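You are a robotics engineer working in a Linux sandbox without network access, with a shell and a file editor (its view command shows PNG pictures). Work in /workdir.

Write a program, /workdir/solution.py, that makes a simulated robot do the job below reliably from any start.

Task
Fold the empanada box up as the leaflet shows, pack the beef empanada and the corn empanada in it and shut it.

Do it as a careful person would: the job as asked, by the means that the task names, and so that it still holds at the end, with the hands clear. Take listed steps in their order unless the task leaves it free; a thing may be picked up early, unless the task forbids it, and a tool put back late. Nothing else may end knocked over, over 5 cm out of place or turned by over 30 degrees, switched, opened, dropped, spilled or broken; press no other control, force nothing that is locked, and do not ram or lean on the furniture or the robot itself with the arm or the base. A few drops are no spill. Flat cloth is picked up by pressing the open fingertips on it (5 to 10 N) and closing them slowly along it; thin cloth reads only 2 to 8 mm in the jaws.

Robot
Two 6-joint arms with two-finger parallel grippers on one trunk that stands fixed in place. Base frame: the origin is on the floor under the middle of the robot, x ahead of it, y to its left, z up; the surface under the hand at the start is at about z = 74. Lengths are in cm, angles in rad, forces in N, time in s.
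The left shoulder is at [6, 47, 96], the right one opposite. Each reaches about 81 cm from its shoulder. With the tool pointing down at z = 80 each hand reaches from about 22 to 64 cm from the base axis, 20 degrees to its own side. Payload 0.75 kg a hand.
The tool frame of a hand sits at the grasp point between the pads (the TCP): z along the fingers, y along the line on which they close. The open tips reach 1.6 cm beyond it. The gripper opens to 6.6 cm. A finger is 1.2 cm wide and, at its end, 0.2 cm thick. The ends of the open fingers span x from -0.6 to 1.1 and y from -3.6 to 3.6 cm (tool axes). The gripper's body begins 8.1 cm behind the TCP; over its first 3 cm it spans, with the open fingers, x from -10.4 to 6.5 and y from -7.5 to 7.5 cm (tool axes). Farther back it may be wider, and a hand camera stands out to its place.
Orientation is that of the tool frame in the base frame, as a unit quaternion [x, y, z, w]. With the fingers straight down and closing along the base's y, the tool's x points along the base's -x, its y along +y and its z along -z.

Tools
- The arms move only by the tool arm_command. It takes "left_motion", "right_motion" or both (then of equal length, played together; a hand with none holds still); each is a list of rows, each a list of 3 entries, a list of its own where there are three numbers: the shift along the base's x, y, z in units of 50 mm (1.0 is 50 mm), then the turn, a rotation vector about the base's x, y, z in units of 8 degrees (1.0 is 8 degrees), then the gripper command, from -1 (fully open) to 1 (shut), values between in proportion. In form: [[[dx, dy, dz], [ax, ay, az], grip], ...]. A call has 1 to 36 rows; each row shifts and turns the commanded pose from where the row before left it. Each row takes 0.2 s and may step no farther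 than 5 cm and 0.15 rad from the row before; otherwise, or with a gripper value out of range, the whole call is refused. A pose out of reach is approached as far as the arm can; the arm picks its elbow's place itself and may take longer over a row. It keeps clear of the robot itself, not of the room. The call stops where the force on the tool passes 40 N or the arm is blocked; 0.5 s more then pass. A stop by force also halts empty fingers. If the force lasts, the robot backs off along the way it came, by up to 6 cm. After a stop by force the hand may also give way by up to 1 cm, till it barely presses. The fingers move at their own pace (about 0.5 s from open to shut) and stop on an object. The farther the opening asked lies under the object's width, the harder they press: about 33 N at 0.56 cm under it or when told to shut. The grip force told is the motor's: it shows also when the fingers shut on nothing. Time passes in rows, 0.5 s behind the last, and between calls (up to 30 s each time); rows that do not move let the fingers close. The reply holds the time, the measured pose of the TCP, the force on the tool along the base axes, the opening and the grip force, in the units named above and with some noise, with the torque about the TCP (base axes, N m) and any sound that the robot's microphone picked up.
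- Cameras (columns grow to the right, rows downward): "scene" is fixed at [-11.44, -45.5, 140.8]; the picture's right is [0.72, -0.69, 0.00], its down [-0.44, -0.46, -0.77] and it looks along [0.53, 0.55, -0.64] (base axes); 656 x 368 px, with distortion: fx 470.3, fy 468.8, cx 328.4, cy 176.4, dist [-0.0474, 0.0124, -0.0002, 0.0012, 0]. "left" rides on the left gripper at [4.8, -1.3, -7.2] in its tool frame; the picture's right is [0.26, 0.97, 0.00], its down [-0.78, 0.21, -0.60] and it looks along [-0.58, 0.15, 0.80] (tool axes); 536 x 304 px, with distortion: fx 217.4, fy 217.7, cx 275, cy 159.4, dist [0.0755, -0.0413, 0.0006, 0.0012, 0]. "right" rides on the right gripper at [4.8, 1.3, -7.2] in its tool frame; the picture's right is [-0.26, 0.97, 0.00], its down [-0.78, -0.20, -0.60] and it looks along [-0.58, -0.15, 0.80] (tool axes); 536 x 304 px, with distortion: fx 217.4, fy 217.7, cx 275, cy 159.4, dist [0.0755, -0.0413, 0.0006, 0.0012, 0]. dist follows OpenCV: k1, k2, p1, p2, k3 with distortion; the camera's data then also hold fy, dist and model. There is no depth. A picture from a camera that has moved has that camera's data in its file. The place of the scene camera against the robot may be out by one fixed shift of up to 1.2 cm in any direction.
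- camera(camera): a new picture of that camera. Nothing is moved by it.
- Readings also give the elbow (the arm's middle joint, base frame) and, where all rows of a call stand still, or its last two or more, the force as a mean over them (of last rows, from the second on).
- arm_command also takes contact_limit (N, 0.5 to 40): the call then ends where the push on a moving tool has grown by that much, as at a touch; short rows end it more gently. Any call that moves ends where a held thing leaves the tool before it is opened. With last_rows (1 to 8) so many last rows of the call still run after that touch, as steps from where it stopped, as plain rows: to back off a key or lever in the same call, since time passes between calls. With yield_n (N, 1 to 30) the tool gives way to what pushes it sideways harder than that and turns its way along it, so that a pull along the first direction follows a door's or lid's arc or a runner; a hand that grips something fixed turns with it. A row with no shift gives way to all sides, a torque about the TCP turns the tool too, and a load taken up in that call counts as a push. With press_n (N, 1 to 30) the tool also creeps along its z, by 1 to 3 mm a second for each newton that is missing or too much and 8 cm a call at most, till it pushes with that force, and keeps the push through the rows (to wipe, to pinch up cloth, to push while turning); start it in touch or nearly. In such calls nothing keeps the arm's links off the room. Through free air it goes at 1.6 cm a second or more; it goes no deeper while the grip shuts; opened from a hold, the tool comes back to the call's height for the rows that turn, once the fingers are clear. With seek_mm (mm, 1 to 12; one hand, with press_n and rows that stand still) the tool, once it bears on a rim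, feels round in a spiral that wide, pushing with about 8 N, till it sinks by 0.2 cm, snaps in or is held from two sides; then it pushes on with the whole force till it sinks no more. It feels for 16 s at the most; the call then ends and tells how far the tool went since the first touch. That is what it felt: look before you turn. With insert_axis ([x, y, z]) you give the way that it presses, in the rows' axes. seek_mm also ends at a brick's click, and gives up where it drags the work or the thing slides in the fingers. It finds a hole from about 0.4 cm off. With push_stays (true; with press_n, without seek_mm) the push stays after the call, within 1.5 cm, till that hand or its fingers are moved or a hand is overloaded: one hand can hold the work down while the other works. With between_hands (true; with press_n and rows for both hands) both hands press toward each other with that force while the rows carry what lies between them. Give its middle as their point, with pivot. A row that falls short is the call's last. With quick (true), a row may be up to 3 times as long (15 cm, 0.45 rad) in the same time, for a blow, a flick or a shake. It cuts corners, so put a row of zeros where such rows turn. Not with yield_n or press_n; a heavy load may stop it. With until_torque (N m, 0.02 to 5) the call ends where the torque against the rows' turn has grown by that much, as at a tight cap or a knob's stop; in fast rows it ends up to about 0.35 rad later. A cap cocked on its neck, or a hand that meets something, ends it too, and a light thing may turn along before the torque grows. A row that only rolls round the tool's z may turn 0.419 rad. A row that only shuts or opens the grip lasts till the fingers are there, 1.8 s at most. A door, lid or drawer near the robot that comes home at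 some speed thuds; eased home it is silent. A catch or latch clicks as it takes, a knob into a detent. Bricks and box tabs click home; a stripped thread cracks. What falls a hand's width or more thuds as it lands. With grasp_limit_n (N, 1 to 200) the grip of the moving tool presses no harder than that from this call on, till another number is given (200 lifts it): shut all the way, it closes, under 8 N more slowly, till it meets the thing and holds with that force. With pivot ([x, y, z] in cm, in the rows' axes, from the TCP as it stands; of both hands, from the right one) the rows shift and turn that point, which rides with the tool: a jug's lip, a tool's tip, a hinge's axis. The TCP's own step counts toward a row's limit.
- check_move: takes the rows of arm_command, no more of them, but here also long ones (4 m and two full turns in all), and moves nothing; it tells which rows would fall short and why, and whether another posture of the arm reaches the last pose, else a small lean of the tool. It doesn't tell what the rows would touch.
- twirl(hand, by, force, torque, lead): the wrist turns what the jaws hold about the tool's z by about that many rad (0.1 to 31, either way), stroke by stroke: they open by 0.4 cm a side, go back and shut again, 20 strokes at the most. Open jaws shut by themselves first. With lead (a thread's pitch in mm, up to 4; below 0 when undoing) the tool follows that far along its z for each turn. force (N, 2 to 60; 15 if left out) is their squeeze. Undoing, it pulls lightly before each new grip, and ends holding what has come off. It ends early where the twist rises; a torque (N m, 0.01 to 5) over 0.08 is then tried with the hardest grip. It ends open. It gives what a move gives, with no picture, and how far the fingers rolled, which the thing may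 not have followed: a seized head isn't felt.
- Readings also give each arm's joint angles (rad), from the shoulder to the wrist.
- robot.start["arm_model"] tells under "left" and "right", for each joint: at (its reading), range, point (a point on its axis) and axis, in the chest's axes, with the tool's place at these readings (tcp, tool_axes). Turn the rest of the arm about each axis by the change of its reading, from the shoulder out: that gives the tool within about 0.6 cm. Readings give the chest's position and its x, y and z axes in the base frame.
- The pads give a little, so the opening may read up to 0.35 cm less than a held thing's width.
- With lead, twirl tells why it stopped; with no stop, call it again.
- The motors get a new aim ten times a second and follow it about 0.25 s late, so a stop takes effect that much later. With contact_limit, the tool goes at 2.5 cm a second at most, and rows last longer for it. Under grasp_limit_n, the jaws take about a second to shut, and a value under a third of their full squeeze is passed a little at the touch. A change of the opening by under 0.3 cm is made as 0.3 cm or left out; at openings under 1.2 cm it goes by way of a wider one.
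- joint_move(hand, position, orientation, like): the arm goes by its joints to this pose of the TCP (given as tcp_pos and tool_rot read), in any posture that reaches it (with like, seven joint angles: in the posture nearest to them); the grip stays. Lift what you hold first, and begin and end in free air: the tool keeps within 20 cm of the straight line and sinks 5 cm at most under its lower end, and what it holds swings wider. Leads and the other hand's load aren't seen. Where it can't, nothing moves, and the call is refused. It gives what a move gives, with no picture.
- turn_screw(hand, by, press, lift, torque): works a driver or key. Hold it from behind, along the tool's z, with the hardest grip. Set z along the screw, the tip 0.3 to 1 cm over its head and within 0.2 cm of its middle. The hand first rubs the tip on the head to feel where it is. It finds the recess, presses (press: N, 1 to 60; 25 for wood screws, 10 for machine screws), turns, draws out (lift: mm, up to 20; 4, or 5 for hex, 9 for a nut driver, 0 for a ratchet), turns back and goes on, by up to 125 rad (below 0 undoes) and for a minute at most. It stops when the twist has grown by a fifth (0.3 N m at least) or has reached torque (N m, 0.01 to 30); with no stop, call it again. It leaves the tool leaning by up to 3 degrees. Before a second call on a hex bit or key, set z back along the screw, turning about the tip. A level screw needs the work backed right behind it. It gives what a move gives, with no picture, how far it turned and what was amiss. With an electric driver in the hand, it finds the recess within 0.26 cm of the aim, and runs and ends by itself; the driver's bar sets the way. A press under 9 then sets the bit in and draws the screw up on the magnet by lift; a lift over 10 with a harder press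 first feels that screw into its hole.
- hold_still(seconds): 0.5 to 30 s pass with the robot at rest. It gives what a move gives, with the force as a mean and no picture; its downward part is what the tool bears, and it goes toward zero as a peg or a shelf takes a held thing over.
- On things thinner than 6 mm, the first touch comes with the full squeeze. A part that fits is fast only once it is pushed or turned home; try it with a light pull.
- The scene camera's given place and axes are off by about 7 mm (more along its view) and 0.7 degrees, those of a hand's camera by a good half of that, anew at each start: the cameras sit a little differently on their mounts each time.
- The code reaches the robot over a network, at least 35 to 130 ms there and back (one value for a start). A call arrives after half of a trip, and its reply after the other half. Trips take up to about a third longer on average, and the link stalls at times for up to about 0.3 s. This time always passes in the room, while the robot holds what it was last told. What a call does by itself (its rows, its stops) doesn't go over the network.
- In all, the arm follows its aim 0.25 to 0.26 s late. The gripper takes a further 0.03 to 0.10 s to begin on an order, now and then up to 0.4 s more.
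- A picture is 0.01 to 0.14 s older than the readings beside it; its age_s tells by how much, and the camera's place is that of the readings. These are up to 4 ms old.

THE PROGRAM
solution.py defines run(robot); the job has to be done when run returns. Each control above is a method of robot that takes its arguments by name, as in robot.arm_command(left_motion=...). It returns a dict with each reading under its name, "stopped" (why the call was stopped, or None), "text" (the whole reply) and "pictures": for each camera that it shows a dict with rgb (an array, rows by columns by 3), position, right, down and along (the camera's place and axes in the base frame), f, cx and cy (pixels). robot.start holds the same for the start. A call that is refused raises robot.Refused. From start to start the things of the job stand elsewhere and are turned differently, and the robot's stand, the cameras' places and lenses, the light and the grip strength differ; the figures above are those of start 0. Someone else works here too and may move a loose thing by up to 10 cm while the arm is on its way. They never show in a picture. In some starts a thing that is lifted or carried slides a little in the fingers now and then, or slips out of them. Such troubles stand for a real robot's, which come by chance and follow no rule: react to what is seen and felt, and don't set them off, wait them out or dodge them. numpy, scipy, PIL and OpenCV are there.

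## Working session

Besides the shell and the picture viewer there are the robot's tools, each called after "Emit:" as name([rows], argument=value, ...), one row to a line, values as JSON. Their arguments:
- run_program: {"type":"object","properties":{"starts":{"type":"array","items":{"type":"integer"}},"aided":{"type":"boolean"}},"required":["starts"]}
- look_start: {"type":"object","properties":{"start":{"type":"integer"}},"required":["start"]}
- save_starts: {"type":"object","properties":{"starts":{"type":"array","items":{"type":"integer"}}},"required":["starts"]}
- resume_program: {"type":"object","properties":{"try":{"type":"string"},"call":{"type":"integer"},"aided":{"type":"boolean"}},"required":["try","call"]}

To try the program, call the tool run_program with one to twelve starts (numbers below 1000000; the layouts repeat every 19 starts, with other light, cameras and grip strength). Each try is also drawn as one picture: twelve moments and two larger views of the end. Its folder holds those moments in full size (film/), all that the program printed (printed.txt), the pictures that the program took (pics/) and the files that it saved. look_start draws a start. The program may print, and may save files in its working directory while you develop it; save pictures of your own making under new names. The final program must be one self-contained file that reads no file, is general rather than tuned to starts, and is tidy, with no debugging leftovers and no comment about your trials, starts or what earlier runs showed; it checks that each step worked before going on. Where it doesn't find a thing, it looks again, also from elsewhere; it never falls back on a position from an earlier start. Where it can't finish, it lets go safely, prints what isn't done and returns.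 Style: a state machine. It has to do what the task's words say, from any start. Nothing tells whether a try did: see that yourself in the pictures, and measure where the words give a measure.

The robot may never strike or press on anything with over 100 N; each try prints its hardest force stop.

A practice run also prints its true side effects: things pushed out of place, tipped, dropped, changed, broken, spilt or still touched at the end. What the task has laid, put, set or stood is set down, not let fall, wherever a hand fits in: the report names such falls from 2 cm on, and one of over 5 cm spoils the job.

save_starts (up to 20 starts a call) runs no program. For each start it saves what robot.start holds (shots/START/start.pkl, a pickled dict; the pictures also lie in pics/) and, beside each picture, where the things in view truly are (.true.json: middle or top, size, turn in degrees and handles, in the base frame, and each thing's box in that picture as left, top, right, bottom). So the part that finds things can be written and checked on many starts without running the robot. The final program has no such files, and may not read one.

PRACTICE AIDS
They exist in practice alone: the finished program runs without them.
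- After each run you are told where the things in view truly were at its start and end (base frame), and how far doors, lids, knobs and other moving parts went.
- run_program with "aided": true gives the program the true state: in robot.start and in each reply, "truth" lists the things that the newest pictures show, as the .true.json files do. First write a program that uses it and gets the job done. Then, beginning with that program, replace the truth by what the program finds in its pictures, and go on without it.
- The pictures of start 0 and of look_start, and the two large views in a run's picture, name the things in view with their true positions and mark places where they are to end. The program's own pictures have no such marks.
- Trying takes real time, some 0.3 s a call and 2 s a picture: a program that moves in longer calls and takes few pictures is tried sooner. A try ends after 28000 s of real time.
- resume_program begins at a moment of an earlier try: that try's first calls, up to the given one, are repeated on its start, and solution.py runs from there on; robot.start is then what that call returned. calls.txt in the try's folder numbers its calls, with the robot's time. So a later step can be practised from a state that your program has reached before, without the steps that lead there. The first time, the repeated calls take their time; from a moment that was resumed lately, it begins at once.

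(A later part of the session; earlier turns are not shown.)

```bash
cd /workdir && cat src/g_look.py src/h_move.py devtools.py exp.py solution.py offl.py mock.py ll
```

```text
# ---------------------------------------------------------------- finding things

def pose_grid(centre, spans, steps):
    axes = [c + step * np.arange(-int(span / step), int(span / step) + 1) for c, span, step in zip(centre, spans, steps)]
    return np.stack(np.meshgrid(*axes, indexing='ij'), -1)


def placed(poses, points):
    """Points of a thing's own frame in the base frame, for each of its poses (x, y, yaw) on the table."""
    c, s = np.cos(poses[..., 2:]), np.sin(poses[..., 2:])
    x, y, z = points.T
    return np.stack([poses[..., :1] + c * x - s * y, poses[..., 1:2] + s * x + c * y, TABLE + z + 0 * c], -1)


def ring(half, count=9):
    """Points along the four sides of a rectangle."""
    shares = np.linspace(-1, 1, count)
    return vec([[x * half[0], y * half[1], 0] for s in (1, -1) for k in shares for x, y in ((s, k), (k, s))])


def locate(belief, views, inside, outside, material, centre, spans):
    """The pose at which the points `inside` show a thing's material and those `outside` the table, and a score."""
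    def scores(poses, blur):
        total = 0
        for view in views:
            own = getattr(view, material)
            for points, image in ((inside, own - view.table), (outside, view.table - own)):
                pixels, depth = view.project(placed(poses, points), *belief.camera(view))
                values = view.sample(cv2.GaussianBlur(image, (0, 0), blur), pixels)
                total = total + (np.nan_to_num(values) * (depth > 3)).mean(1) / 2
        return total

    steps = vec(2, 2, 0.1)
    for blur in (4, 2, 1):
        poses = pose_grid(centre, spans, steps).reshape(-1, 3)
        found = np.concatenate([scores(part, blur) for part in np.array_split(poses, 1 + len(poses) // 8000)])
        centre, spans, steps = poses[found.argmax()], 1.4 * steps, steps / 3
    return centre, found.max()


def locate_box(belief, view, centre, spans):
    frames, eye = panel_frames(belief.angles), belief.camera(view)[1]
    inside = card_points(belief.angles)[0][len(EDGE_POINT[::2]):][::3]
    rim = (apply(frames[0][EDGE_PANEL], EDGE_POINT) + frames[1][EDGE_PANEL])[::3] * [1, 1, 0]
    outside = np.concatenate([rim + 1.6 * way for way in (EX, -EX, EY, -EY)])
    origin, axes = on_table(centre)
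    for above in (outside + 40 * UP, np.tile((eye - origin) @ axes, (len(outside), 1))):
        covered = [first_panel(frames, a, (p - a)[None])[0][0] >= 0 for a, p in zip(above, outside)]
        outside = outside[~np.array(covered)]
    return locate(belief, [view], inside, outside[::len(outside) // 70 + 1], 'pale', centre, spans)


def locate_board(belief, views, centre=(42, -18, 0), spans=(22, 30, 1.6)):
    inside = np.concatenate([ring(BOARD_HALF - 0.8, 6), ring(BOARD_HALF - 3.5, 3)]) + 0.8 * UP
    return locate(belief, views, inside, ring(BOARD_HALF + 1.5, 7), 'wood', centre, spans)


def locate_leaflet(belief, views, centre=(62, 15, 0), spans=(18, 36, 0.8)):
    up = unit(vec(LEAFLET_DEEP, 0, LEAFLET_HIGH))
    foot = np.outer(np.linspace(-1, 1, 13), EY) * (LEAFLET_HALF - 1)
    ends = vec([s * (LEAFLET_HALF - 1) * EY + k * up for s in (1, -1) for k in (2, 4, 6, 9)])
    inside = np.concatenate([foot + 1.0 * up, ends, foot[::3] + 12 * up, foot[::3] + 24 * up])
    return locate(belief, views, inside, np.concatenate([foot - 1.2 * EX, ends * [1, 1.12, 1]]), 'pale', centre, spans)


def locate_table(belief, views):
    """The convex outline of the table top, as far as it shows."""
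    cells = pose_grid((45, 15), (35, 75), (1, 1))
    points = np.concatenate([cells, np.full(cells.shape[:2] + (1,), TABLE)], -1)
    green = np.zeros(cells.shape[:2], np.uint8)
    for view in views:
        pixels, depth = view.project(points, *belief.camera(view))
        shown = (np.nan_to_num(view.sample(view.table, pixels)) > 0.7) & (depth > 3)
        green |= cv2.morphologyEx(shown.astype(np.uint8), cv2.MORPH_OPEN, np.ones((3, 3)))
    count, labels, stats, _ = cv2.connectedComponentsWithStats(green)
    large = np.flatnonzero(stats[1:, cv2.CC_STAT_AREA] > 0.2 * stats[1:, cv2.CC_STAT_AREA].max(initial=0)) + 1
    if len(large) == 0:
        return None
    return cv2.convexHull(cells[np.isin(labels, large)].astype(np.float32))[:, 0].astype(float)


def match_box(belief, view, guess=None):
    """Fit the box model to a view, from the believed pose or from a guess; absorbs a good fit and tells so."""
    R, t, jacobian, before = belief.prediction(view)
    start = None
    if guess is not None:
        (axes, eye), (origin, turned) = belief.camera(view), on_table(guess)
        start = np.concatenate([(eye - origin) @ turned - t, rotvec(turned.T @ axes @ R.T), np.zeros(COUNT)])
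    fit = fit_box(view, R, t, belief.angles, before, start)
    if fit is None:
        return False
    change, after, view.marks = fit
    matched, shown = view.marks.matched.sum(), (~view.marks.hidden).sum()
    good = matched >= max(20, 0.6 * shown) and change @ np.linalg.solve(before, change) < 60
    if good:
        belief.absorb(jacobian, before, change, after)
    return good


# ---------------------------------------------------------------- looking

CAMERA_PLACE, CAMERA_AIM = vec(4.8, 0, -7.2), unit(vec(-0.68, 0, 0.73))
PARKED = {'left': vec(27, 42, 100), 'right': vec(27, -38, 100)}


def park(rig, arm):
    rig.travel(arm, PARKED[arm.hand], tool_axes(-UP, turn_z(SIGN[arm.hand] * 0.4) @ EY))


def viewpoints(rig, arm, target, distances=(27, 34)):
    """Reachable tool poses from which a hand's camera sees a point well, with their joint angles."""
    poses = []
    for heading in rad(np.arange(0, 360, 20)):
        toward = turn_z(heading) @ EX
        for lean in (-30, -15, 0, 15):
            R = tool_axes(leaning(toward, lean), np.cross(UP, toward))
            poses += [(target - R @ (CAMERA_PLACE + distance * CAMERA_AIM), R) for distance in distances]
    p, R = (vec([pose[k] for pose in poses]) for k in (0, 1))
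    q = rig.belief.joints(arm.hand, p, R, sag=False)
    clear = (rig.room.clearance(hand_balls(p, R, OPEN)) - RADII).min(1)
    good = (joint_margin(q) > 0.1) & (clear > 4) & (np.abs(q[:, 3]) < 1.3) & (q[:, 4] > 0.5) & (p[:, 2] > TABLE + 11)
    return p[good], R[good], q[good]


def look_with(rig, arm):
    view = rig.view(arm.hand)
    if not arm.mounted and arm.opening > OPEN - 0.1:
        arm.mounted = rig.belief.calibrate_mount(view)
    return view


def find_box(rig, views, centre, spans):
    """Search the views for the box round a pose; tells whether the model then fitted one of them."""
    belief, guesses = rig.belief, []
    halves = [vec(0, 0, 0), vec(0, 0, np.pi)] if spans[2] > 1.5 else [ZERO]
    for view in views:
        guesses += [(*locate_box(belief, view, centre + half, spans), view) for half in halves]
    for pose, _, view in sorted(guesses, key=lambda guess: -guess[1]):
        trial = copy.deepcopy(belief)
        trial.expect_box(*pose, 3, 0.12)
        if match_box(trial, view) and view.marks.matched.sum() > 45:
            belief.take_over(trial)
            return True
    return False


def calibrate(rig, arm, count):
    """Look at the box in several different postures, which tells the arm's errors; returns the views."""
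    origin, axes = on_table(rig.belief.pose)
    middle = origin + 6 * axes[:, 1]
    nearer = middle + 9 * axes[:, 1] * np.sign((shoulder(arm.hand) - middle) @ axes[:, 1])
    p, R, q = (np.concatenate(part) for part in zip(viewpoints(rig, arm, middle), viewpoints(rig, arm, nearer)))
    views, tried = [], [arm.q]
    while len(views) < count and len(tried) <= count + 3 and len(q):
        k = cdist(q * [1, 1, 1, 1.5, 1.5, 0.6], vec(tried) * [1, 1, 1, 1.5, 1.5, 0.6]).min(1).argmax()
        tried.append(q[k])
        try:
            rig.travel(arm, p[k], R[k])
        except Trouble:
            continue
        view = look_with(rig, arm)
        if match_box(rig.belief, view) or match_box(
                rig.belief, view, locate_box(rig.belief, view, rig.belief.pose, (7, 7, 0.25))[0]):
            views.append(view)
    park(rig, arm)
    return views


def map_room(rig, views):
    board, board_score = locate_board(rig.belief, views)
    leaflet, leaflet_score = locate_leaflet(rig.belief, views)
    rig.room.board = board if board_score > 0.5 else None
    rig.room.leaflet = leaflet if leaflet_score > 0.5 else None
    rig.room.table = locate_table(rig.belief, views)


def survey(rig):
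    views = [rig.view(camera, picture) for camera, picture in rig.robot.start['pictures'].items()]
    for view in views:
        if view.camera in rig.arms:
            rig.arms[view.camera].mounted = rig.belief.calibrate_mount(view)
    for arm in rig.arms.values():
        rig.jump(arm, inverse(arm.hand, PARKED[arm.hand], tool_axes(-UP, turn_z(SIGN[arm.hand] * 0.4) @ EY)))
    views.append(rig.view('scene'))
    if not find_box(rig, [view for view in views if view.camera != 'right'], vec(40, 20, 0), (20, 28, np.pi / 2)):
        raise Trouble('the box was not found')
    for view in views:
        if not hasattr(view, 'marks'):
            match_box(rig.belief, view)
    map_room(rig, views)
    views += calibrate(rig, rig.left, 4) + calibrate(rig, rig.right, 4)
    map_room(rig, views)


class Moved(Trouble):
    """The box is not where it was."""


def check_box(rig, arm):
    """Refine the box's pose with a hand's camera just before that hand touches it."""
    before = rig.belief.pose
    rig.belief.loosen_box(0.4, 0.02)
    view = look_with(rig, arm)
    if not match_box(rig.belief, view) and (~view.marks.hidden).sum() > 30:
        raise Moved('the box is not where it was')
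    if norm((rig.belief.pose - before) * [1, 1, 15]) > 2.0:
        raise Moved('the box has shifted')


def observe(rig, about=ZERO):
    """Look at the box from above, round a point of its frame, and bring the belief up to date."""
    rig.belief.loosen_box(0.8, 0.04)
    origin, axes = on_table(rig.belief.pose)
    arm = rig.left
    p, R, q = viewpoints(rig, arm, origin + axes @ about, (27,))
    k = (norm(q - arm.q, axis=1) / 6 + R[:, 2] @ CAMERA_AIM).argmin()
    rig.travel(arm, p[k], R[k])
    view = look_with(rig, arm)
    if not match_box(rig.belief, view) and not find_box(rig, [view], rig.belief.pose, (14, 14, 0.7)):
        raise Trouble('the box was not found')


# ---------------------------------------------------------------- moving the box about

CENTROID = vec([[0, 6.4, 0]])
HOME = vec(39, 25, np.pi)
TRUNK_RADIUS, DRAG_FORCE = 17.0, 20.0


class Handle:
    """A way to take the box along: pressing on a flat panel, or gripping a standing side."""

    def __init__(self, hand, point, R, pivot, pressed, cost):
        self.hand, self.point, self.R, self.pivot, self.pressed, self.cost = hand, point, R, pivot, pressed, cost

    def usable(self, rig, poses):
        """At which box poses the arm reaches this handle and keeps clear of the room."""
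        p = placed(poses, (self.point - self.R @ self.pivot)[None])[:, 0]
        R = turn_z(poses[:, 2]) @ self.R
        good = joint_margin(rig.belief.joints(self.hand, p, R, sag=False)) > 0.07
        balls = hand_balls(p[good], R[good], OPEN if self.pressed else 3.0)
        good[good] = ((rig.room.clearance(balls) - RADII).min(1) > 1.2) & (rig.room.inside_table(p[good]) > 4)
        return good


def handles(angles):
    found = []
    for name in ('side+', 'side-'):
        if abs(deg(angles[INDEX[name]]) - 90) < 40:
            found += [Handle(hand, vec(HINGE[INDEX[name], 0], y, 1.8), tool_axes(leaning(EY, lean), side * EX), TIP,
                             False, abs(lean) / 3 + (hand == 'right') * 3)
                      for hand in SIGN for y in (3.5, -3.5) for lean in (0, 25, -25) for side in (1, -1)]
    if not found:
        holds = holds_on(lying_flat(angles, ('floor', 'back', 'lid', 'front', 'side+', 'side-')), standing_points(angles))
        found = [Handle('left', hold.spot, hold.R, hold.pivot, True, hold.lean / 3 + norm(hold.spot - CENTROID) / 2)
                 for hold in holds[::7] if 0 < hold.lean < 30]
    return found


class Chart:
    """A grid of box poses round the present one, and which of them are free."""

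    def __init__(self, rig, turning):
        self.rig, here = rig, rig.belief.pose
        poses = pose_grid(here, (30, 40, 3.7 * turning), (1.5, 2.0, rad(10)))
        poses = poses[np.abs(poses[:, 0, 0, 0] - 40) < 19][:, np.abs(poses[0, :, 0, 1] - 16) < 31]
        self.shape, self.poses = poses.shape[:3], poses.reshape(-1, 3)
        self.start = norm(self.poses - here, axis=1).argmin()
        card = card_points(rig.belief.angles)[0][:len(EDGE_POINT[::2]):3]
        points = placed(self.poses, card)
        self.room = np.min([rig.room.flat_clearance(points).min(1),
                            norm(points[..., :2], axis=-1).min(1) - TRUNK_RADIUS,
                            np.where(card[:, 2] > 3, points[..., 0] - PLATE_FRONT, 99).min(1),
                            rig.room.inside_table(placed(self.poses, CENTROID))[:, 0] - 4], 0)
        self.free = self.room > min(1.2, self.room[self.start] - 0.1)
        index = np.arange(len(self.poses)).reshape(self.shape)
        links = [(index[tuple(slice(max(0, -k), n - max(0, k)) for k, n in zip(step, self.shape))].ravel(),
                  index[tuple(slice(max(0, k), n - max(0, -k)) for k, n in zip(step, self.shape))].ravel())
                 for step in np.argwhere(np.ones((3, 3, 3)))[:13] - 1]
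        self.a, self.b = np.concatenate(links, 1)
        self.length = (norm((self.poses[self.a] - self.poses[self.b]) * [1, 1, 12], axis=1)
                       * (1 + 0.5 * np.clip(4 - self.room[self.a], 0, 4)))

    def costs(self, handle):
        """How far it is to each pose by this handle, and from which pose each is reached."""
        usable = self.free.copy()
        usable[usable] = handle.usable(self.rig, self.poses[usable])
        both = usable[self.a] & usable[self.b]
        graph = coo_matrix((self.length[both], (self.a[both], self.b[both])), (len(usable),) * 2)
        return dijkstra(graph, directed=False, indices=self.start, return_predecessors=True)


def plan_move(rig, suits, least):
    """A handle and a route to a pose that `suits` (a scoring function) better than `least`; None if there is none."""
    here = rig.belief.pose
    ways = [handle for handle in handles(rig.belief.angles) if handle.usable(rig, here[None])[0]]
    if not ways:
        return None
    ways = sorted(ways, key=lambda handle: handle.cost)[:14]
    chart = Chart(rig, not ways[0].pressed)
    costs, parents = (np.array(part) for part in zip(*(chart.costs(handle) for handle in ways)))
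    costs += vec([handle.cost for handle in ways])[:, None]
    away = chart.poses - HOME
    price = (costs.min(0) / 500 + norm(away[:, :2], axis=1) / 100 + np.abs(wrap(away[:, 2])) / 5
             + np.clip(3 - chart.room, 0, 3) / 10)
    best, value = None, -np.inf
    for k in np.argsort(price)[:min(2500, np.isfinite(price).sum())]:
        if 1 - price[k] <= value:
            break
< truncated lines 312-325 >
...igh * UP, handle.R, handle.pivot, OPEN)
    check_box(rig, arm)
    if handle.pressed:
        rig.play(rig.path(arm).to(handle.point + 0.6 * UP).to(handle.point, push=-DRAG_FORCE * UP, rows=3))
    else:
        rig.play(rig.path(arm).to(handle.point + 4 * UP, gap=4.0).to(handle.point, step=1.2).to(gap=0, rows=3))
        if not arm.holds_card():
            raise Trouble('the side is not in the fingers')
    route = route + np.linspace(1, 0, len(route))[:, None] * (rig.belief.pose - route[0])
    for _ in range(2):
        route[1:-1] = (route[:-2] + 2 * route[1:-1] + route[2:]) / 4
    path = Path(arm)
    for before, pose in zip(route, route[1:]):
        origin, axes = on_table(pose)
        push = handle.pressed * DRAG_FORCE * (0.22 * unit((pose - before) * [1, 1, 0]) - UP)
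        path.to(origin + axes @ handle.point, axes @ handle.R, push=push, step=1.4)
    path.to(push=-0.7 * handle.pressed * DRAG_FORCE * UP, rows=3)
    rig.play(path)
    rig.belief.expect_box(*route[-1], 1.0, 0.05)
    path = rig.path(arm) if handle.pressed else rig.path(arm).to(gap=3.0, rows=3)
    rig.play(path.by(high * UP, push=ZERO, rows=3).to(gap=OPEN))
"development only: logging, snapshots, truth"
import sys,os,glob,pickle,types,time,re
def load(parts=None):
    m=types.ModuleType('sol'); sys.modules['sol']=m
    for f in sorted(glob.glob('/workdir/src/[a-y]_*.py')): exec(compile(open(f).read(),f,'exec'),m.__dict__)
    return m
S=load(); globals().update({k:v for k,v in S.__dict__.items() if not k.startswith('__')})
TN={'front':'front wall','top':'wall top','inner':'inner wall','back':'back wall','lid':'lid','flap':'lid flap','side+':'right side','side-':'left side','front ear+':'right front ear','front ear-':'left front ear','back ear+':'right back ear','back ear-':'left back ear','wing+':'right lid wing','wing-':'left lid wing'}
SH={'front':'F','top':'T','inner':'I','back':'B','lid':'L','flap':'Fl','side+':'S+','side-':'S-','front ear+':'Ef+','front ear-':'Ef-','back ear+':'Eb+','back ear-':'Eb-','wing+':'W+','wing-':'W-'}
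r1=lambda x,n=1:np.round(np.asarray(x,float),n).tolist()
class Spy:
    "wraps the robot: counts calls, keeps the newest truth, logs"
    def __init__(s,robot,n=0): s._r=robot; s.n=n; s.start=robot.start; s.Refused=robot.Refused; s.T={}; s.last={}; s.t=0; s.f=open('log.txt','w'); s.note(robot.start); s.tag=''; s.t=0
    def note(s,r):
        s.fresh={t['name']:t for t in r.get('truth',[]) or []}; s.T.update(s.fresh); s.t=r.get('time_s',s.t)
    def log(s,*a): print(*a,file=s.f,flush=True)
    def ang(s,n): return s.T.get('empanada box '+TN[n],{}).get('now',0)
    def pose(s): b=s.T['empanada box']; return b['centre'][0],b['centre'][1],rad(b['yaw'])
    def state(s,names=None):
        b=s.fresh.get('empanada box'); o=f"{b['centre'][0]},{b['centre'][1]},{b['yaw']:.0f}"+(f" z{b['centre'][2]-74.15:.1f}" if b['centre'][2]>74.25 else '')+(f" t{b['tilt']}" if b['tilt'] else '') if b else 'box?'
        last=s.last; now={n:(lambda a:round(a,1) if abs(a)<6 and abs(a)>0.45 else round(a))(s.fresh['empanada box '+t]['now']) for n,t in TN.items() if 'empanada box '+t in s.fresh}
        s.last={**last,**now}; return o+' '+' '.join(f'{SH[n]}={a}' for n,a in now.items() if a!=last.get(n,0))
    def __getattr__(s,k):
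        def call(**kw):
            r=getattr(s._r,k)(**kw); s.n+=1; s.note(r); return r
        return call
def sheet(ims,cols,path='/workdir/v/a.png'):
    h,w=ims[0].shape[:2]; ims=[cv2.resize(i,(w,h)) for i in ims]
    while len(ims)%cols: ims.append(np.zeros_like(ims[0]))
    cv2.imwrite(path,np.vstack([np.hstack(ims[i:i+cols]) for i in range(0,len(ims),cols)]))
def draw(view,m,sc=1):
    im=cv2.resize(view.rgb[...,::-1].astype(np.uint8),None,fx=sc,fy=sc,interpolation=cv2.INTER_CUBIC)
    if m is not None:
        for uv,k,ok,h in zip(m.pixels,m.kind,m.matched,m.hidden):
            if ok or not h: cv2.circle(im,tuple(np.round((uv+0.5)*sc-0.5).astype(int).tolist()),1,[(0,255,0),(255,255,0),(255,0,255)][k] if ok else (0,0,255),-1)
    return im
class DevRig(Rig):
    def __init__(s,robot,resume=None):
        s.spy=Spy(robot,resume[1] if resume else 0); super().__init__(s.spy); s.snaps={}; s.log=s.spy.log; s.rec=[]; s.aid=False; hook(s)
        if resume:
            s.snaps={k:v for k,v in pickle.load(open(glob.glob(f'/workdir/runs/{resume[0]}_*')[0]+'/snaps.pkl','rb')).items() if k<=resume[1]}
            s.belief,s.arms,s.spy.T,s.mem,s.room=pickle.loads(s.snaps[max(s.snaps)]); s.left,s.right=s.arms['left'],s.arms['right']; s.read(robot.start)
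            for a in s.arms.values():
                if not hasattr(a,'key'): a.key=(*a.aim(),a.gap,a.push,a.pivot)
        else: s.mem={}
    def snap(s): s.snaps[s.spy.n]=pickle.dumps((s.belief,s.arms,s.spy.T,s.mem,s.room)); pickle.dump(s.snaps,open('snaps.pkl','wb'))
    def play(s,*paths,tag='',**kw):
        err=None
        try: super().play(*paths,**kw)
        except Trouble as e: err=e
        o=f'{s.spy.n} {tag or sys._getframe(1).f_code.co_name}'
        if o.endswith('travel') and not err: s.snap(); return
        for p in paths:
            a=p.arm; P,R=a.pose(); P2,R2=a.aim(); e=(P+R@a.pivot-P2-R2@a.pivot)@p.axes
            o+=f" |{a.hand[0]} e{r1(e,2)} {deg(norm(rotvec(R@R2.T))):.1f} F{r1(vec(s.reply[a.hand+'_ft_force'])@p.axes,0)}".replace('.0,',',').replace('.0]',']').replace(', ',',')+(f" o{a.opening}/{s.reply[a.hand+'_finger_force']:.0f}" if a.opening<6.5 and a.opening>0.03 else '')
        ex=[l for l in s.reply['text'].split('\n') if l and not l.startswith(('time_s','left_','right_','chest','left joints','right joints','stops so far'))]
        s.log(o,'|',s.spy.state(),*ex,*([f'TROUBLE {err}'] if err else [])); s.snap()
        if err: raise err
    def send(s,keys,options):
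        d=super().send(keys,options)
        if d is not None: s.log(s.spy.n,'STOP at key',d,s.reply['stopped'],s.spy.state())
        return d
    def wait(s,t): super().wait(t); s.log(s.spy.n,'wait',s.spy.state()); s.snap()
    def jump(s,*a): super().jump(*a); s.snap()
    def view(s,camera,picture=None):
        if picture is None:
            picture=s.robot.camera(camera=camera)['pictures'][camera]
        v=super().view(camera,picture); v.n=s.spy.n
        pickle.dump(dict(pic=picture,camera=camera,joints=getattr(v,'joints',None),mount=getattr(v,'mount',None),belief=s.belief,truth=s.spy.fresh,T=s.spy.T),open(f'v{v.n:03d}_{camera}.pkl','wb'))
        cv2.imwrite(f'p{v.n:03d}_{camera}.png',picture['rgb'][:,:,::-1]); s.snap()
        if s.aid: s.aided_angles()
        return v
    def aided_angles(s,dev=3):
        for n in TN: s.belief.expect_angle(n,s.spy.ang(n),dev if abs(s.spy.ang(n))>1.5 else 0.5)
    def peek(s,camera,absorb=True,aided=True):
        v=s.view(camera); b=s.belief
        if aided: s.aided_angles()
        R,t,J,C=b.prediction(v); f=fit_box(v,R,t,b.angles,C)
        if f is None: s.log(v.n,'no fit'); return
        m=f[2]; cv2.imwrite(f'p{v.n:03d}_{camera}.png',draw(v,m)); q=m.matched.sum()/max(1,(~m.hidden).sum())
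        if absorb and q>0.5: b.absorb(J,C,f[0],f[1])
        s.log(v.n,'look',camera,f'{m.matched.sum()}/{(~m.hidden).sum()} d',r1(f[0][:3],2),r1(deg(f[0][3:6])),'sd',r1(np.sqrt(np.diag(f[1]))[:3],2),'box',r1(b.mean[b.BOX[:2]]),f'{deg(b.mean[b.BOX[5]]):.1f}','|',s.spy.state(),'|',' '.join(f'{SH[n]}~{b.angle(n):.0f}' for n in TN if abs(b.angle(n)-s.spy.ang(n))>3)); s.snap(); return f

_match=S.match_box
def hook(g):
    def match(belief,view,guess=None):
        p0=belief.pose; ok=_match(belief,view,guess); m=getattr(view,'marks',None); d=belief.pose-p0
        if m is not None: cv2.imwrite(f'p{view.n:03d}_{view.camera}.png',draw(view,m))
        t=g.spy.T.get('empanada box'); e=f" err{r1(belief.pose[:2]-t['centre'][:2])},{deg(wrap(belief.pose[2]-rad(t['yaw']))):.0f}" if t else ''
        g.log(view.n,'look',view.camera[0],'ok' if ok else 'BAD',f'{m.matched.sum()}/{(~m.hidden).sum()}' if m is not None else '',f'd{r1(d[:2],2)},{deg(d[2]):.1f}'+e,'|',g.spy.state(),'|',' '.join(f'{SH[n]}~{belief.angle(n):.0f}' for n in TN if abs(belief.angle(n)-g.spy.ang(n))>4 and g.spy.T)); g.snap(); return ok
    S.match_box=match
from devtools import *
def make(name,a): return FrontRoll(a) if name=='front' else LidLift(a) if name=='back' else Flap(a) if name=='flap' else Wing(name,a) if 'wing' in name else Ear(name,a) if 'ear' in name else Fold(name,a)
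def suits(g,job):
    def f(pose,least):
        s=job.stance(g,pose,least); return s[0] if s else 0
    return f
def place(g,job):
    for _ in range(3):
        s=job.stance(g,g.belief.pose)
        if s and s[0]>0.55: return s
        m=plan_move(g,suits(g,job),s[0]+0.15 if s else 0)
        if not m: break
        g.log('MOVE',m[0].hand,r1(m[0].point),m[0].pressed,r1(m[1][0]*[1,1,57.3]),'->',r1(m[1][-1]*[1,1,57.3]),len(m[1]))
        park(g,g.arms[OTHER[m[0].hand]]); move_box(g,*m); park(g,g.right); see(g)
    return job.stance(g,g.belief.pose)
def begin(g,job,s):
    score,hand,way,h=s; spot,R,pivot,lean=h.spot,h.R,h.pivot,h.lean; arm,holder=g.arms[hand],g.arms[OTHER[hand]]
    g.log('JOB',job.name,f'{score:.2f}',hand,way,'hold',r1(spot),lean,r1(R[:,2])); g.mem['s']=s
    park(g,arm); g.approach(holder,spot+3*UP,R,pivot,h.gap)
    g.play(g.path(holder).to(spot+0.6*UP).to(spot,push=-HOLD_FORCE*UP,rows=4))
    g.approach(arm,*job.hover(way))
    try: check_box(g,arm)
    except Moved as e: g.log('CHECK',e)
    return arm,holder,way
def see(g,about=ZERO):
    try: observe(g,about)
    except Trouble as e:
        g.log('OBSERVE FAILED',e); g.belief.expect_box(*(vec(g.spy.pose())+[0.25,0.05,0]),0.2,0.01); g.snap()
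def finish(g,arm,holder,about=ZERO):
    park(g,arm)
    if holder: g.play(g.path(holder).to(push=ZERO,rows=2).by(4*UP)); park(g,holder)
    see(g,about)
def do(g,name):
    job=make(name,g.belief.angles); s=place(g,job)
    if not s: raise Trouble('no stance for '+name)
    arm,holder,way=begin(g,job,s); job.perform(g,arm,holder,way)
    for n in([name,'top','inner'] if name=='front' else [name]): g.belief.expect_angle(n,74 if 'ear' in n else 81 if 'side' in n else 50 if n=='back' else 60 if n=='flap' else 90,10)
    finish(g,arm,holder,vec(0,12,5) if name[:4] in('wing','flap','back') else ZERO)

def start_side(g,end):
    jobs=[SideStart(e+' ear'+end,g.belief.angles) for e in('back','front')]
    class Any:
        def stance(s,g,pose,least=0):
            b=[(j.stance(g,pose,least),j) for j in jobs]; b=[x for x in b if x[0]]
            if not b: return None
            st,s.job=max(b,key=lambda x:x[0][0]); return st
    a=Any(); s=place(g,a)
    if not s: raise Trouble('no stance for start '+end)
    arm,holder,way=begin(g,a.job,s); a.job.perform(g,arm,holder,way); g.belief.expect_angle('side'+end,14,5); g.belief.expect_angle(a.job.name,6,4); finish(g,arm,holder)

def start(robot,resume=None,aid=True):
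    if os.environ.get('MOCK') or not resume:
        g=DevRig(robot); g.aid=aid and not os.environ.get('MOCK'); survey(g); g.snap()
    else: g=DevRig(robot,resume); g.aid=aid
    return g
import sys; sys.path.insert(0,'/workdir')
from exp import *
def run(robot):
    g=start(robot,('035',197))
    job=FrontRoll(g.belief.angles); _,hand,way,h=g.mem['s']; arm,holder=g.arms[hand],g.arms[OTHER[hand]]
    job.perform(g,arm,holder,way)
from devtools import *
def rig_at(run,n):
    sn=pickle.load(open(glob.glob(f'/workdir/runs/{run}_*')[0]+'/snaps.pkl','rb')); n=max(k for k in sn if k<=n)
    g=Rig.__new__(Rig); g.belief,g.arms,g.T,g.mem,g.room=pickle.loads(sn[n]); g.left,g.right=g.arms['left'],g.arms['right']; return g
def fmap(g,job,yaws=(150,180,210),xs=range(28,52,3),ys=range(8,40,3)):
    print('x:',list(xs),' yaws',yaws)
    for y in ys:
        print(f'{y:3d}','   '.join(''.join((lambda s:'. ' if not s else s[1][0]+str(min(9,int(s[0]*10))))(job.stance(g,vec(x,y,rad(w)))) for x in xs) for w in yaws))
"kinematic stand-in for the robot with perfect seeing, to test planning: python3 mock.py START..."
import sys,os,runpy,copy,traceback; sys.path.insert(0,'/workdir')
from devtools import *
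import devtools,vis0; os.environ['MOCK']='1'
class Mock:
    class Refused(Exception): pass
    def __init__(s,i):
        s.start=pickle.load(open(f'/workdir/shots/{i}/start.pkl','rb')); s.th={t['name']:t for t in vis0.startthings(i)}; s.room=pickle.load(open(f'/workdir/v/room{i}.pkl','rb'))
        s.start['truth']=[]; s.r={k:v for k,v in s.start.items() if k!='pictures'}; s.r['text']=''
        s.c={h:(vec(s.r[h+'_tcp_pos']),Rotation.from_quat(s.r[h+'_tool_rot']).as_matrix()) for h in SIGN}; s.rows=0; s.calls=0; s.pics=0; s.lim=200
    def reply(s):
        s.calls+=1
        for h,(p,R) in s.c.items():
            s.r[h+'_tcp_pos']=p.tolist(); s.r[h+'_tool_rot']=Rotation.from_matrix(R).as_quat().tolist(); s.r[h+'_joint angles']=np.insert(inverse(h,p,R),2,0).tolist()
        return dict(s.r)
    def arm_command(s,**k):
        s.lim=k.get('grasp_limit_n',s.lim)
        for h in SIGN:
            rows=k.get(h+'_motion') or []; assert len(rows)<=36
            for d,w,g in rows:
                assert norm(d)<=1 and norm(w)*rad(8)<=0.15 and -1<=g<=1,(d,w,g)
                s.c[h]=(s.c[h][0]+5*vec(d),turn(vec(w)*rad(8))@s.c[h][1]); s.r[h+'_opening']=max(0.3 if s.lim>10 else 4.2,3.3*(1-g)); s.rows+=1
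        return s.reply()
    def hold_still(s,seconds): return s.reply()
    def joint_move(s,hand,position,orientation,like): s.c[hand]=(vec(position),Rotation.from_quat(orientation).as_matrix()); return s.reply()
    def camera(s,camera): s.pics+=1; return dict(s.reply(),pictures={camera:None})
def patch(m):
    def view(s,camera,picture=None):
        if picture is None: s.robot.camera(camera=camera)
        return types.SimpleNamespace(camera=camera,n=0)
    def find(rig,*a): rig.belief.expect_box(*m.room['box'],1,.1); return True
    def room(rig,*a): rig.room.board,rig.room.leaflet,rig.room.table=m.room['board'],m.room['leaflet'],m.room['table']
    DevRig.view=view; Rig.hide_hands=lambda *a:0; DevRig.snap=lambda s:0; devtools.hook=lambda g:0; S.match_box=lambda *a:True; S.find_box=find; S.map_room=room; Belief.calibrate_mount=lambda *a:True
    if os.path.exists('/workdir/mock_extra.py'): exec(open('/workdir/mock_extra.py').read(),globals(),dict(m=m))
if __name__=='__main__':
  for i in sys.argv[1:]:
    os.makedirs(f'/tmp/mock/{i}',exist_ok=True); os.chdir(f'/tmp/mock/{i}'); m=Mock(int(i)); patch(m); t=time.time()
    try: runpy.run_path(os.environ.get('SOL','/workdir/solution.py'))['run'](m); r='ok'
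    except Trouble as e: r=f'TROUBLE {e} '+' '.join(f.name for f in traceback.extract_tb(e.__traceback__)[2:])
    L=open('log.txt').read().split('\n')
    print(i,r,f'{m.rows*0.2:.0f}s {m.calls}c {m.pics}p cpu{time.time()-t:.0f}',' '.join('M' if l[:4]=='MOVE' else re.search(r' (\d\.\d)\d (.)',l).expand(r'\2\1') for l in L if l[:4] in('MOVE','JOB ')),flush=True)
#!/bin/bash
d=$(ls -d /workdir/runs/${2:-}* | tail -1); echo $d; tail -n ${1:-200} $d/log.txt | cut -c1-230; tail -5 $d/printed.txt
```

```bash
cd /workdir && cat src/b_vision.py
```

```text
# ---------------------------------------------------------------- seeing

OUTLINE_EDGE, CUT_EDGE, CREASE = 0, 1, 2


class View:
    """An undistorted picture with its colour features and the camera's given pose."""

    def __init__(self, picture):
        u, _, v = np.linalg.svd(np.column_stack([picture[k] for k in ('right', 'down', 'along')]))
        self.R, self.t = u @ v, vec(picture['position'])
        self.focal = vec(picture['f'], picture.get('fy', picture['f']))
        self.centre = vec(picture['cx'], picture['cy'])
        matrix = np.column_stack([np.diag([*self.focal, 1])[:, :2], [*self.centre, 1]])
        self.rgb = cv2.undistort(picture['rgb'], matrix, vec(picture.get('dist', [0] * 5))).astype(np.float32)
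        self.size = vec(self.rgb.shape[1::-1])
        log = np.log(cv2.GaussianBlur(self.rgb, (0, 0), 0.6) + 6)
        self.pink = log @ np.float32([0.6, -1, 0.4])
        self.light = log.mean(-1)
        self.brown = log[..., 0] - log[..., 2]
        self.features = np.dstack([self.pink, self.light, self.brown])
        self.dark = min(4.3, np.percentile(self.light, 75) - 0.8)
        self.split = self.card_table_split()
        self.classify()

    def card_table_split(self):
        """The pinkness halfway between the green table's and the card's."""
        split, pink = -0.062, self.pink[(self.light > self.dark + 0.3) & (self.brown < 0.45)]
        for _ in range(3):
            near = pink[np.abs(pink - split) < 0.1]
            table, card = near[near < split], near[near > split]
            if min(len(table), len(card)) > 1500:
                split = np.clip((np.median(table) + np.median(card)) / 2, -0.095, -0.03)
        return split

    def classify(self):
        """How much each pixel looks like the table, like card or paper, like food, and like the board or food."""
        def above(image, level, width):
            return np.clip((image - level) / width + 0.5, 0, 1)

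        green = (self.pink < self.split) & (self.light > self.dark) & (self.brown < 0.45)
        self.warm = self.brown - (np.median(self.brown[green]) if green.sum() > 500 else 0.15)
        bright, pinkish = above(self.light, self.dark, 0.2), above(self.pink, self.split, 0.03)
        plain = 1 - above(self.warm, 0.25, 0.1)
        self.table, self.pale = bright * plain * (1 - pinkish), bright * plain * pinkish
        self.food = above(self.warm, 0.42, 0.1) * above(self.light, self.dark - 0.4, 0.2)
        self.wood = np.maximum(self.food, (1 - bright) * pinkish * above(self.warm, 0.1, 0.1))

    def blank_out(self, mask):
        """Make these pixels count as showing nothing."""
        for image in (self.features, self.table, self.pale, self.food, self.wood):
            image[mask > 0] = 0

    def project(self, points, R, t):
        c = (points - t) @ R
        return self.centre + self.focal * c[..., :2] / np.maximum(c[..., 2:], 0.3), c[..., 2]

    def rays(self, pixels, R):
        return np.column_stack([(pixels - self.centre) / self.focal, np.ones(len(pixels))]) @ R.T

    def sample(self, image, pixels):
        """Image values at these pixels; NaN outside the picture."""
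        grid = np.clip(pixels, -9, 9999).astype(np.float32).reshape(len(pixels), -1, 2)
        values = cv2.remap(image, grid, None, cv2.INTER_LINEAR, borderValue=(np.nan,) * 4)
        return values.reshape(pixels.shape[:-1] + image.shape[2:])

    def edge_geometry(self, points, along, outward, R, t):
        """Pixels and picture normals of edge points, and how they move along these with the point."""
        pixels, depth = self.project(points, R, t)
        tangent = unit(self.project(points + 0.02 * along, R, t)[0] - pixels)
        normal = np.column_stack([-tangent[:, 1], tangent[:, 0]])
        away = self.project(points + 0.02 * outward, R, t)[0] - pixels
        normal *= np.sign((normal * away).sum(1) + 1e-12)[:, None]
        gain = normal * self.focal / depth[:, None]
        gain = np.column_stack([gain, -(gain * (pixels - self.centre) / self.focal).sum(1)]) @ R.T
        return pixels, normal, gain


class Marks:
    """The box's edges that a camera at R, t (box frame) should see, and their derivatives."""

    def __init__(self, view, R, t, angles):
        frames = panel_frames(angles)
        axes = frames[0][EDGE_PANEL]
        points = apply(axes, EDGE_POINT) + frames[1][EDGE_PANEL]
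        along, out, normal = apply(axes, EDGE_ALONG), apply(axes, EDGE_OUT), axes[:, :, 2]
        distance, ray = norm(points - t, axis=1), unit(points - t)
        pixel_size = distance / view.focal[0]
        aside = unit(np.cross(ray, along))
        aside *= np.sign((aside * out).sum(1) + 1e-9)[:, None]
        pixels, depth = view.project(points, R, t)
        _, other = first_panel(frames, t, ray, EDGE_PANEL)
        seen = ((depth > 2) & (pixels > 4).all(1) & (pixels < view.size - 5).all(1)
                & (np.abs((ray * along).sum(1)) < 0.97) & (other > distance - 0.35))
        corner = points + normal * HALF * np.sign((aside * normal).sum(1))[:, None]
        face = points - normal * HALF * np.sign((ray * normal).sum(1))[:, None]
        on_card = first_panel(frames, t, corner + 2.5 * aside * pixel_size[:, None] - t)[0] >= 0
        outline = seen & ~on_card
        cut = (seen & on_card & (EDGE_HINGE < 0) & (-(ray * out).sum(1) * 2 * HALF > 1.2 * pixel_size)
               & (points[:, 2] > 0.6))
        crease = (seen & on_card & (EDGE_HINGE == EDGE_PANEL) & (np.abs(angles[EDGE_PANEL]) < 0.12)
                  & (np.abs((ray * normal).sum(1)) > 0.3) & ~MOVED_BY[EDGE_PANEL, INDEX['front']])
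        chosen = np.concatenate([np.flatnonzero(mask) for mask in (outline, cut, crease)])
        points = np.concatenate([corner[outline], points[cut], face[crease]])
        self.kind = np.repeat([OUTLINE_EDGE, CUT_EDGE, CREASE], [outline.sum(), cut.sum(), crease.sum()])
        self.panel = EDGE_PANEL[chosen]
        self.pixels, self.normal, gain = view.edge_geometry(points, along[chosen], aside[chosen], R, t)
        pivots, hinge_axes = apply(frames[0], HINGE) + frames[1], apply(frames[0], AXIS)
        by_hinge = np.einsum('nk,njk->nj', gain, np.cross(hinge_axes, points[:, None] - pivots))
        self.jacobian = np.column_stack([-gain, -np.cross(points - t, gain), by_hinge * MOVED_BY[self.panel]])
        self.view = view

    def responses(self, reach):
        """How well each mark's kind of edge shows at each offset along its normal, and where it is hidden."""
        view, pad = self.view, 6
        steps = np.arange(-reach - pad, reach + pad + 1)
        tangent = self.normal[:, ::-1] * [1, -1]
        pixels = (self.pixels[:, None, None] + steps[:, None, None] * self.normal[:, None, None]
                  + vec(-2, 0, 2)[:, None] * tangent[:, None, None])
        values = view.sample(view.features, pixels)
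        dark = ~(values[..., 1].min(2) > view.dark)
        pink, light, brown = np.moveaxis(np.nan_to_num(values.mean(2)), -1, 0)

        def at(profile, *offsets):
            return np.mean([profile[:, pad + k:profile.shape[1] - pad + k] for k in offsets], 0)

        def cardlike(pinkness):
            return np.clip((pinkness - view.split) / 0.03 + 0.5, 0, 1)

        outline = ((at(pink, -1, -2) - at(pink, 1, 2)) / 0.05
                   * cardlike(at(pink, -2, -3)) * (1 - cardlike(at(pink, 3, 4))))
        cut = (at(brown, -1, 0, 0, 1) - np.maximum(at(brown, 4), at(brown, -4))) / 0.06
        crease = ((np.minimum(at(light, 4, 5), at(light, -4, -5)) - at(light, -1, 0, 0, 1)) / 0.03
                  * cardlike(at(pink, 0)))
        hidden = at(dark, -5, -3, 3, 5) > 0
        return np.choose(self.kind[:, None], [outline, cut, crease]) * ~hidden, hidden

    def search(self, reach):
        """Find each mark's edge within `reach` pixels; sets its offset and weight."""
        response, hidden = self.responses(reach + 1)
        steps, middle = np.arange(-reach, reach + 1), response[:, 1:-1]
        peak = (middle >= response[:, :-2]) & (middle > response[:, 2:]) & (middle > 0.6)
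        score = peak * (np.minimum(middle, 1.5) * np.exp(-1.4 * (steps / reach)**2) + 0.01 * middle)
        best, n = score.argmax(1), np.arange(len(score))
        a, b, c = (response[n, best + k] for k in range(3))
        self.offset = (steps[best] + 0.5 * (a - c) / np.minimum(a - 2 * b + c, -1e-6)
                       - 0.9 * (self.kind == OUTLINE_EDGE))
        self.weight = (score[n, best] > 0) * np.clip(b / 1.5, 0, 1) * vec(1, 0.7, 0.7)[self.kind]
        self.hidden = hidden[:, reach + 1]


def robust_step(jacobian, offset, weight, scale, prior_information, prior_offset):
    """One robust least-squares step, and the information that the measurements carry."""
    step = np.zeros(jacobian.shape[1])
    for width in (2, 1, 1, 1, 1):
        w = weight / (1 + ((offset - jacobian @ step) / (scale * width))**2) / (2 * scale)**2
        information = jacobian.T @ (jacobian * w[:, None])
        step = np.linalg.solve(information + prior_information,
                               jacobian.T @ (w * offset) - prior_information @ prior_offset)
    return step, information


def fit_box(view, R, t, angles, covariance, start=None, reaches=(24, 16, 10, 6, 4, 3, 3)):
    """Change of the camera's pose (box frame) and of the hinges that lays the model on the picture."""
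    prior = np.linalg.inv(covariance)
    change = np.zeros(len(prior)) if start is None else start.copy()
    for reach in reaches:
        marks = Marks(view, turn(change[3:6]) @ R, t + change[:3], angles + change[6:])
        if len(marks.kind) < 10:
            return None
        marks.search(reach)
        step, information = robust_step(marks.jacobian, marks.offset, marks.weight, max(0.7, reach / 5),
                                        prior, change)
        change += step
    marks.matched = (marks.weight > 0) & (np.abs(marks.offset - marks.jacobian @ step) < 1.8)
    return change, np.linalg.inv(information + prior), marks


def fit_mount(view, R, t):
    """Shift and turn of a hand camera from its given pose R, t (tool frame), from the open fingertips."""
    corners = vec([-0.49, 3.35, 0.07], [-0.08, 3.28, 1.67], [0.91, 3.3, 1.67], [1.48, 3.3, 0.07])
    shares = np.linspace(0.15, 0.85, 6)[:, None]
    points = np.concatenate([a + (b - a) * shares for a, b in zip(corners, corners[1:])])
    along = np.repeat(np.diff(corners, axis=0), len(shares), 0)
    outward = np.cross(along, EY)
    points, along, outward = (np.concatenate([v, v * [1, -1, 1]]) for v in (points, along, outward))
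    prior, change, grey = np.diag(vec([0.3] * 3 + [0.004] * 3)**-2), np.zeros(6), view.rgb.mean(-1)
    for reach in (22, 14, 8, 4, 3):
        pixels, normal, gain = view.edge_geometry(points, along, outward, turn(change[3:]) @ R, t + change[:3])
        steps = np.arange(-reach - 2, reach + 3)
        profile = np.nan_to_num(view.sample(grey, pixels[:, None] + steps[:, None] * normal[:, None]))
        rise = (profile[:, 3:-1] - profile[:, 1:-3]) * (profile[:, 4:] + 8 > 1.35 * (profile[:, :-4] + 8))
        rise *= profile[:, :-4] < 95
        best, n = np.clip(rise.argmax(1), 1, 2 * reach - 1), np.arange(len(rise))
        a, b, c = (rise[n, best + k] for k in (-1, 0, 1))
        offset = best - reach + np.clip(0.5 * (a - c) / np.minimum(a - 2 * b + c, -1e-6), -1, 1)
        jacobian = np.column_stack([-gain, -np.cross(points - t - change[:3], gain)])
        step, information = robust_step(jacobian, offset, (b > 12) * 1.0, max(0.6, reach / 5), prior, change)
        change += step
    matched = (b > 12) & (np.abs(offset - jacobian @ step) < 1.2)
    return (change, np.linalg.inv(information + prior)) if matched.sum() >= 28 else None


class Belief:
    """A Kalman filter over the arms' and cameras' errors, the box's pose and its hinge angles."""

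    ARM = {'left': 0, 'right': 22}
    OFFSETS, SAG, BASE, MOUNT = np.arange(6), np.arange(6, 10), np.arange(10, 16), np.arange(16, 22)
    SCENE, BOX, HINGES = np.arange(44, 50), np.arange(50, 56), np.arange(56, 56 + COUNT)
    PICTURE_NOISE = np.diag(vec([0.08] * 3 + [0.004] * 3 + [0.002] * COUNT)**2)

    def __init__(self):
        arm = ([0.02] * 3 + [0.06] * 3 + [0.001, 0.002, 0.015, 0.015]
               + [0.4] * 3 + [0.008] * 3 + [0.3] * 3 + [0.004] * 3)
        self.spread = np.diag(vec(2 * arm + [0.9] * 3 + [0.009] * 3 + [1e-3] * (6 + COUNT))**2)
        self.mean = np.zeros(len(self.spread))
        self.mean[self.BOX[2]] = TABLE
        self.has_box = False

    @property
    def angles(self):
        return self.mean[self.HINGES]

    @property
    def pose(self):
        return self.mean[self.BOX[[0, 1, 5]]]

    def angle(self, name):
        return deg(self.angles[INDEX[name]])

    def box(self, state=None):
        """The box frame's origin and axes."""
        x, y, z, roll, pitch, yaw = (self.mean if state is None else state)[self.BOX]
        return vec(x, y, z), turn_z(yaw) @ turn(vec(roll, pitch, 0))

    def take_over(self, other):
        self.mean, self.spread, self.has_box = other.mean, other.spread, other.has_box

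    def reset(self, indices, mean, deviation):
        self.mean[indices] = mean
        self.spread[indices, :] = self.spread[:, indices] = 0
        self.spread[indices, indices] = np.square(deviation)

    def expect_box(self, x, y, yaw, shift, twist):
        self.has_box = True
        self.reset(self.BOX, [x, y, TABLE, 0, 0, yaw], [shift, shift, 0.01, 0.002, 0.002, twist])

    def loosen_box(self, shift, twist):
        self.expect_box(*self.pose, shift, twist)

    def expect_angle(self, name, degrees, deviation):
        self.reset(self.HINGES[[INDEX[name]]], rad(degrees), rad(deviation))

    def joint_errors(self, hand, q, state):
        sag = np.concatenate([[0], state[self.ARM[hand] + self.SAG], [0]])
        return state[self.ARM[hand] + self.OFFSETS] + sag * gravity_torques(hand, q)

    def tool(self, hand, q, state=None):
        """Where the tool truly is at these joint readings."""
        state = self.mean if state is None else state
        base = state[self.ARM[hand] + self.BASE]
        p, R = linkage(hand, q + self.joint_errors(hand, q, state))[:2]
        return shoulder(hand) + base[:3] + turn(base[3:]) @ (p - shoulder(hand)), turn(base[3:]) @ R

    def joints(self, hand, p, R, sag=True):
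        """The joint readings that truly put the tool there."""
        base = self.mean[self.ARM[hand] + self.BASE]
        q = inverse(hand, shoulder(hand) + (p - shoulder(hand) - base[:3]) @ turn(base[3:]), turn(-base[3:]) @ R)
        if sag and np.isfinite(q).all():
            return q - self.joint_errors(hand, q, self.mean)
        return q - self.mean[self.ARM[hand] + self.OFFSETS]

    def camera(self, view, state=None):
        """The true axes and place of the camera that took this view."""
        state = self.mean if state is None else state
        if view.camera == 'scene':
            return turn(state[self.SCENE[3:]]) @ view.R, view.t + state[self.SCENE[:3]]
        p, R = self.tool(view.camera, view.joints, state)
        mount = state[self.ARM[view.camera] + self.MOUNT]
        return R @ turn(mount[3:]) @ view.mount[0], p + R @ (view.mount[1] + mount[:3])

    def camera_on_box(self, view, state=None):
        (R, t), (origin, axes) = self.camera(view, state), self.box(state)
        return axes.T @ R, (t - origin) @ axes

    def prediction(self, view):
        """The camera's pose in the box frame, and the derivatives and covariance of it and the hinges."""
        R, t = self.camera_on_box(view)
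        jacobian = np.zeros((6 + COUNT, len(self.mean)))
        jacobian[6:, self.HINGES] = np.eye(COUNT)
        own = self.SCENE if view.camera == 'scene' else self.ARM[view.camera] + np.arange(22)
        for k in (*own, *self.BOX):
            state = self.mean.copy()
            state[k] += 1e-5
            R2, t2 = self.camera_on_box(view, state)
            jacobian[:6, k] = np.concatenate([t2 - t, rotvec(R2 @ R.T)]) / 1e-5
        return R, t, jacobian, jacobian @ self.spread @ jacobian.T + self.PICTURE_NOISE

    def absorb(self, jacobian, before, change, after):
        """Take in a fit that moved a prediction by `change` and narrowed it from `before` to `after`."""
        gain = self.spread @ jacobian.T @ np.linalg.inv(before)
        self.mean = self.mean + gain @ change
        spread = self.spread - gain @ (before - after) @ gain.T
        self.spread = (spread + spread.T) / 2

    def calibrate_mount(self, view):
        fit = fit_mount(view, *view.mount)
        if fit is not None:
            indices = self.ARM[view.camera] + self.MOUNT
            self.mean[indices] = fit[0]
            self.spread[np.ix_(indices, indices)] = fit[1]
        return fit is not None
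```

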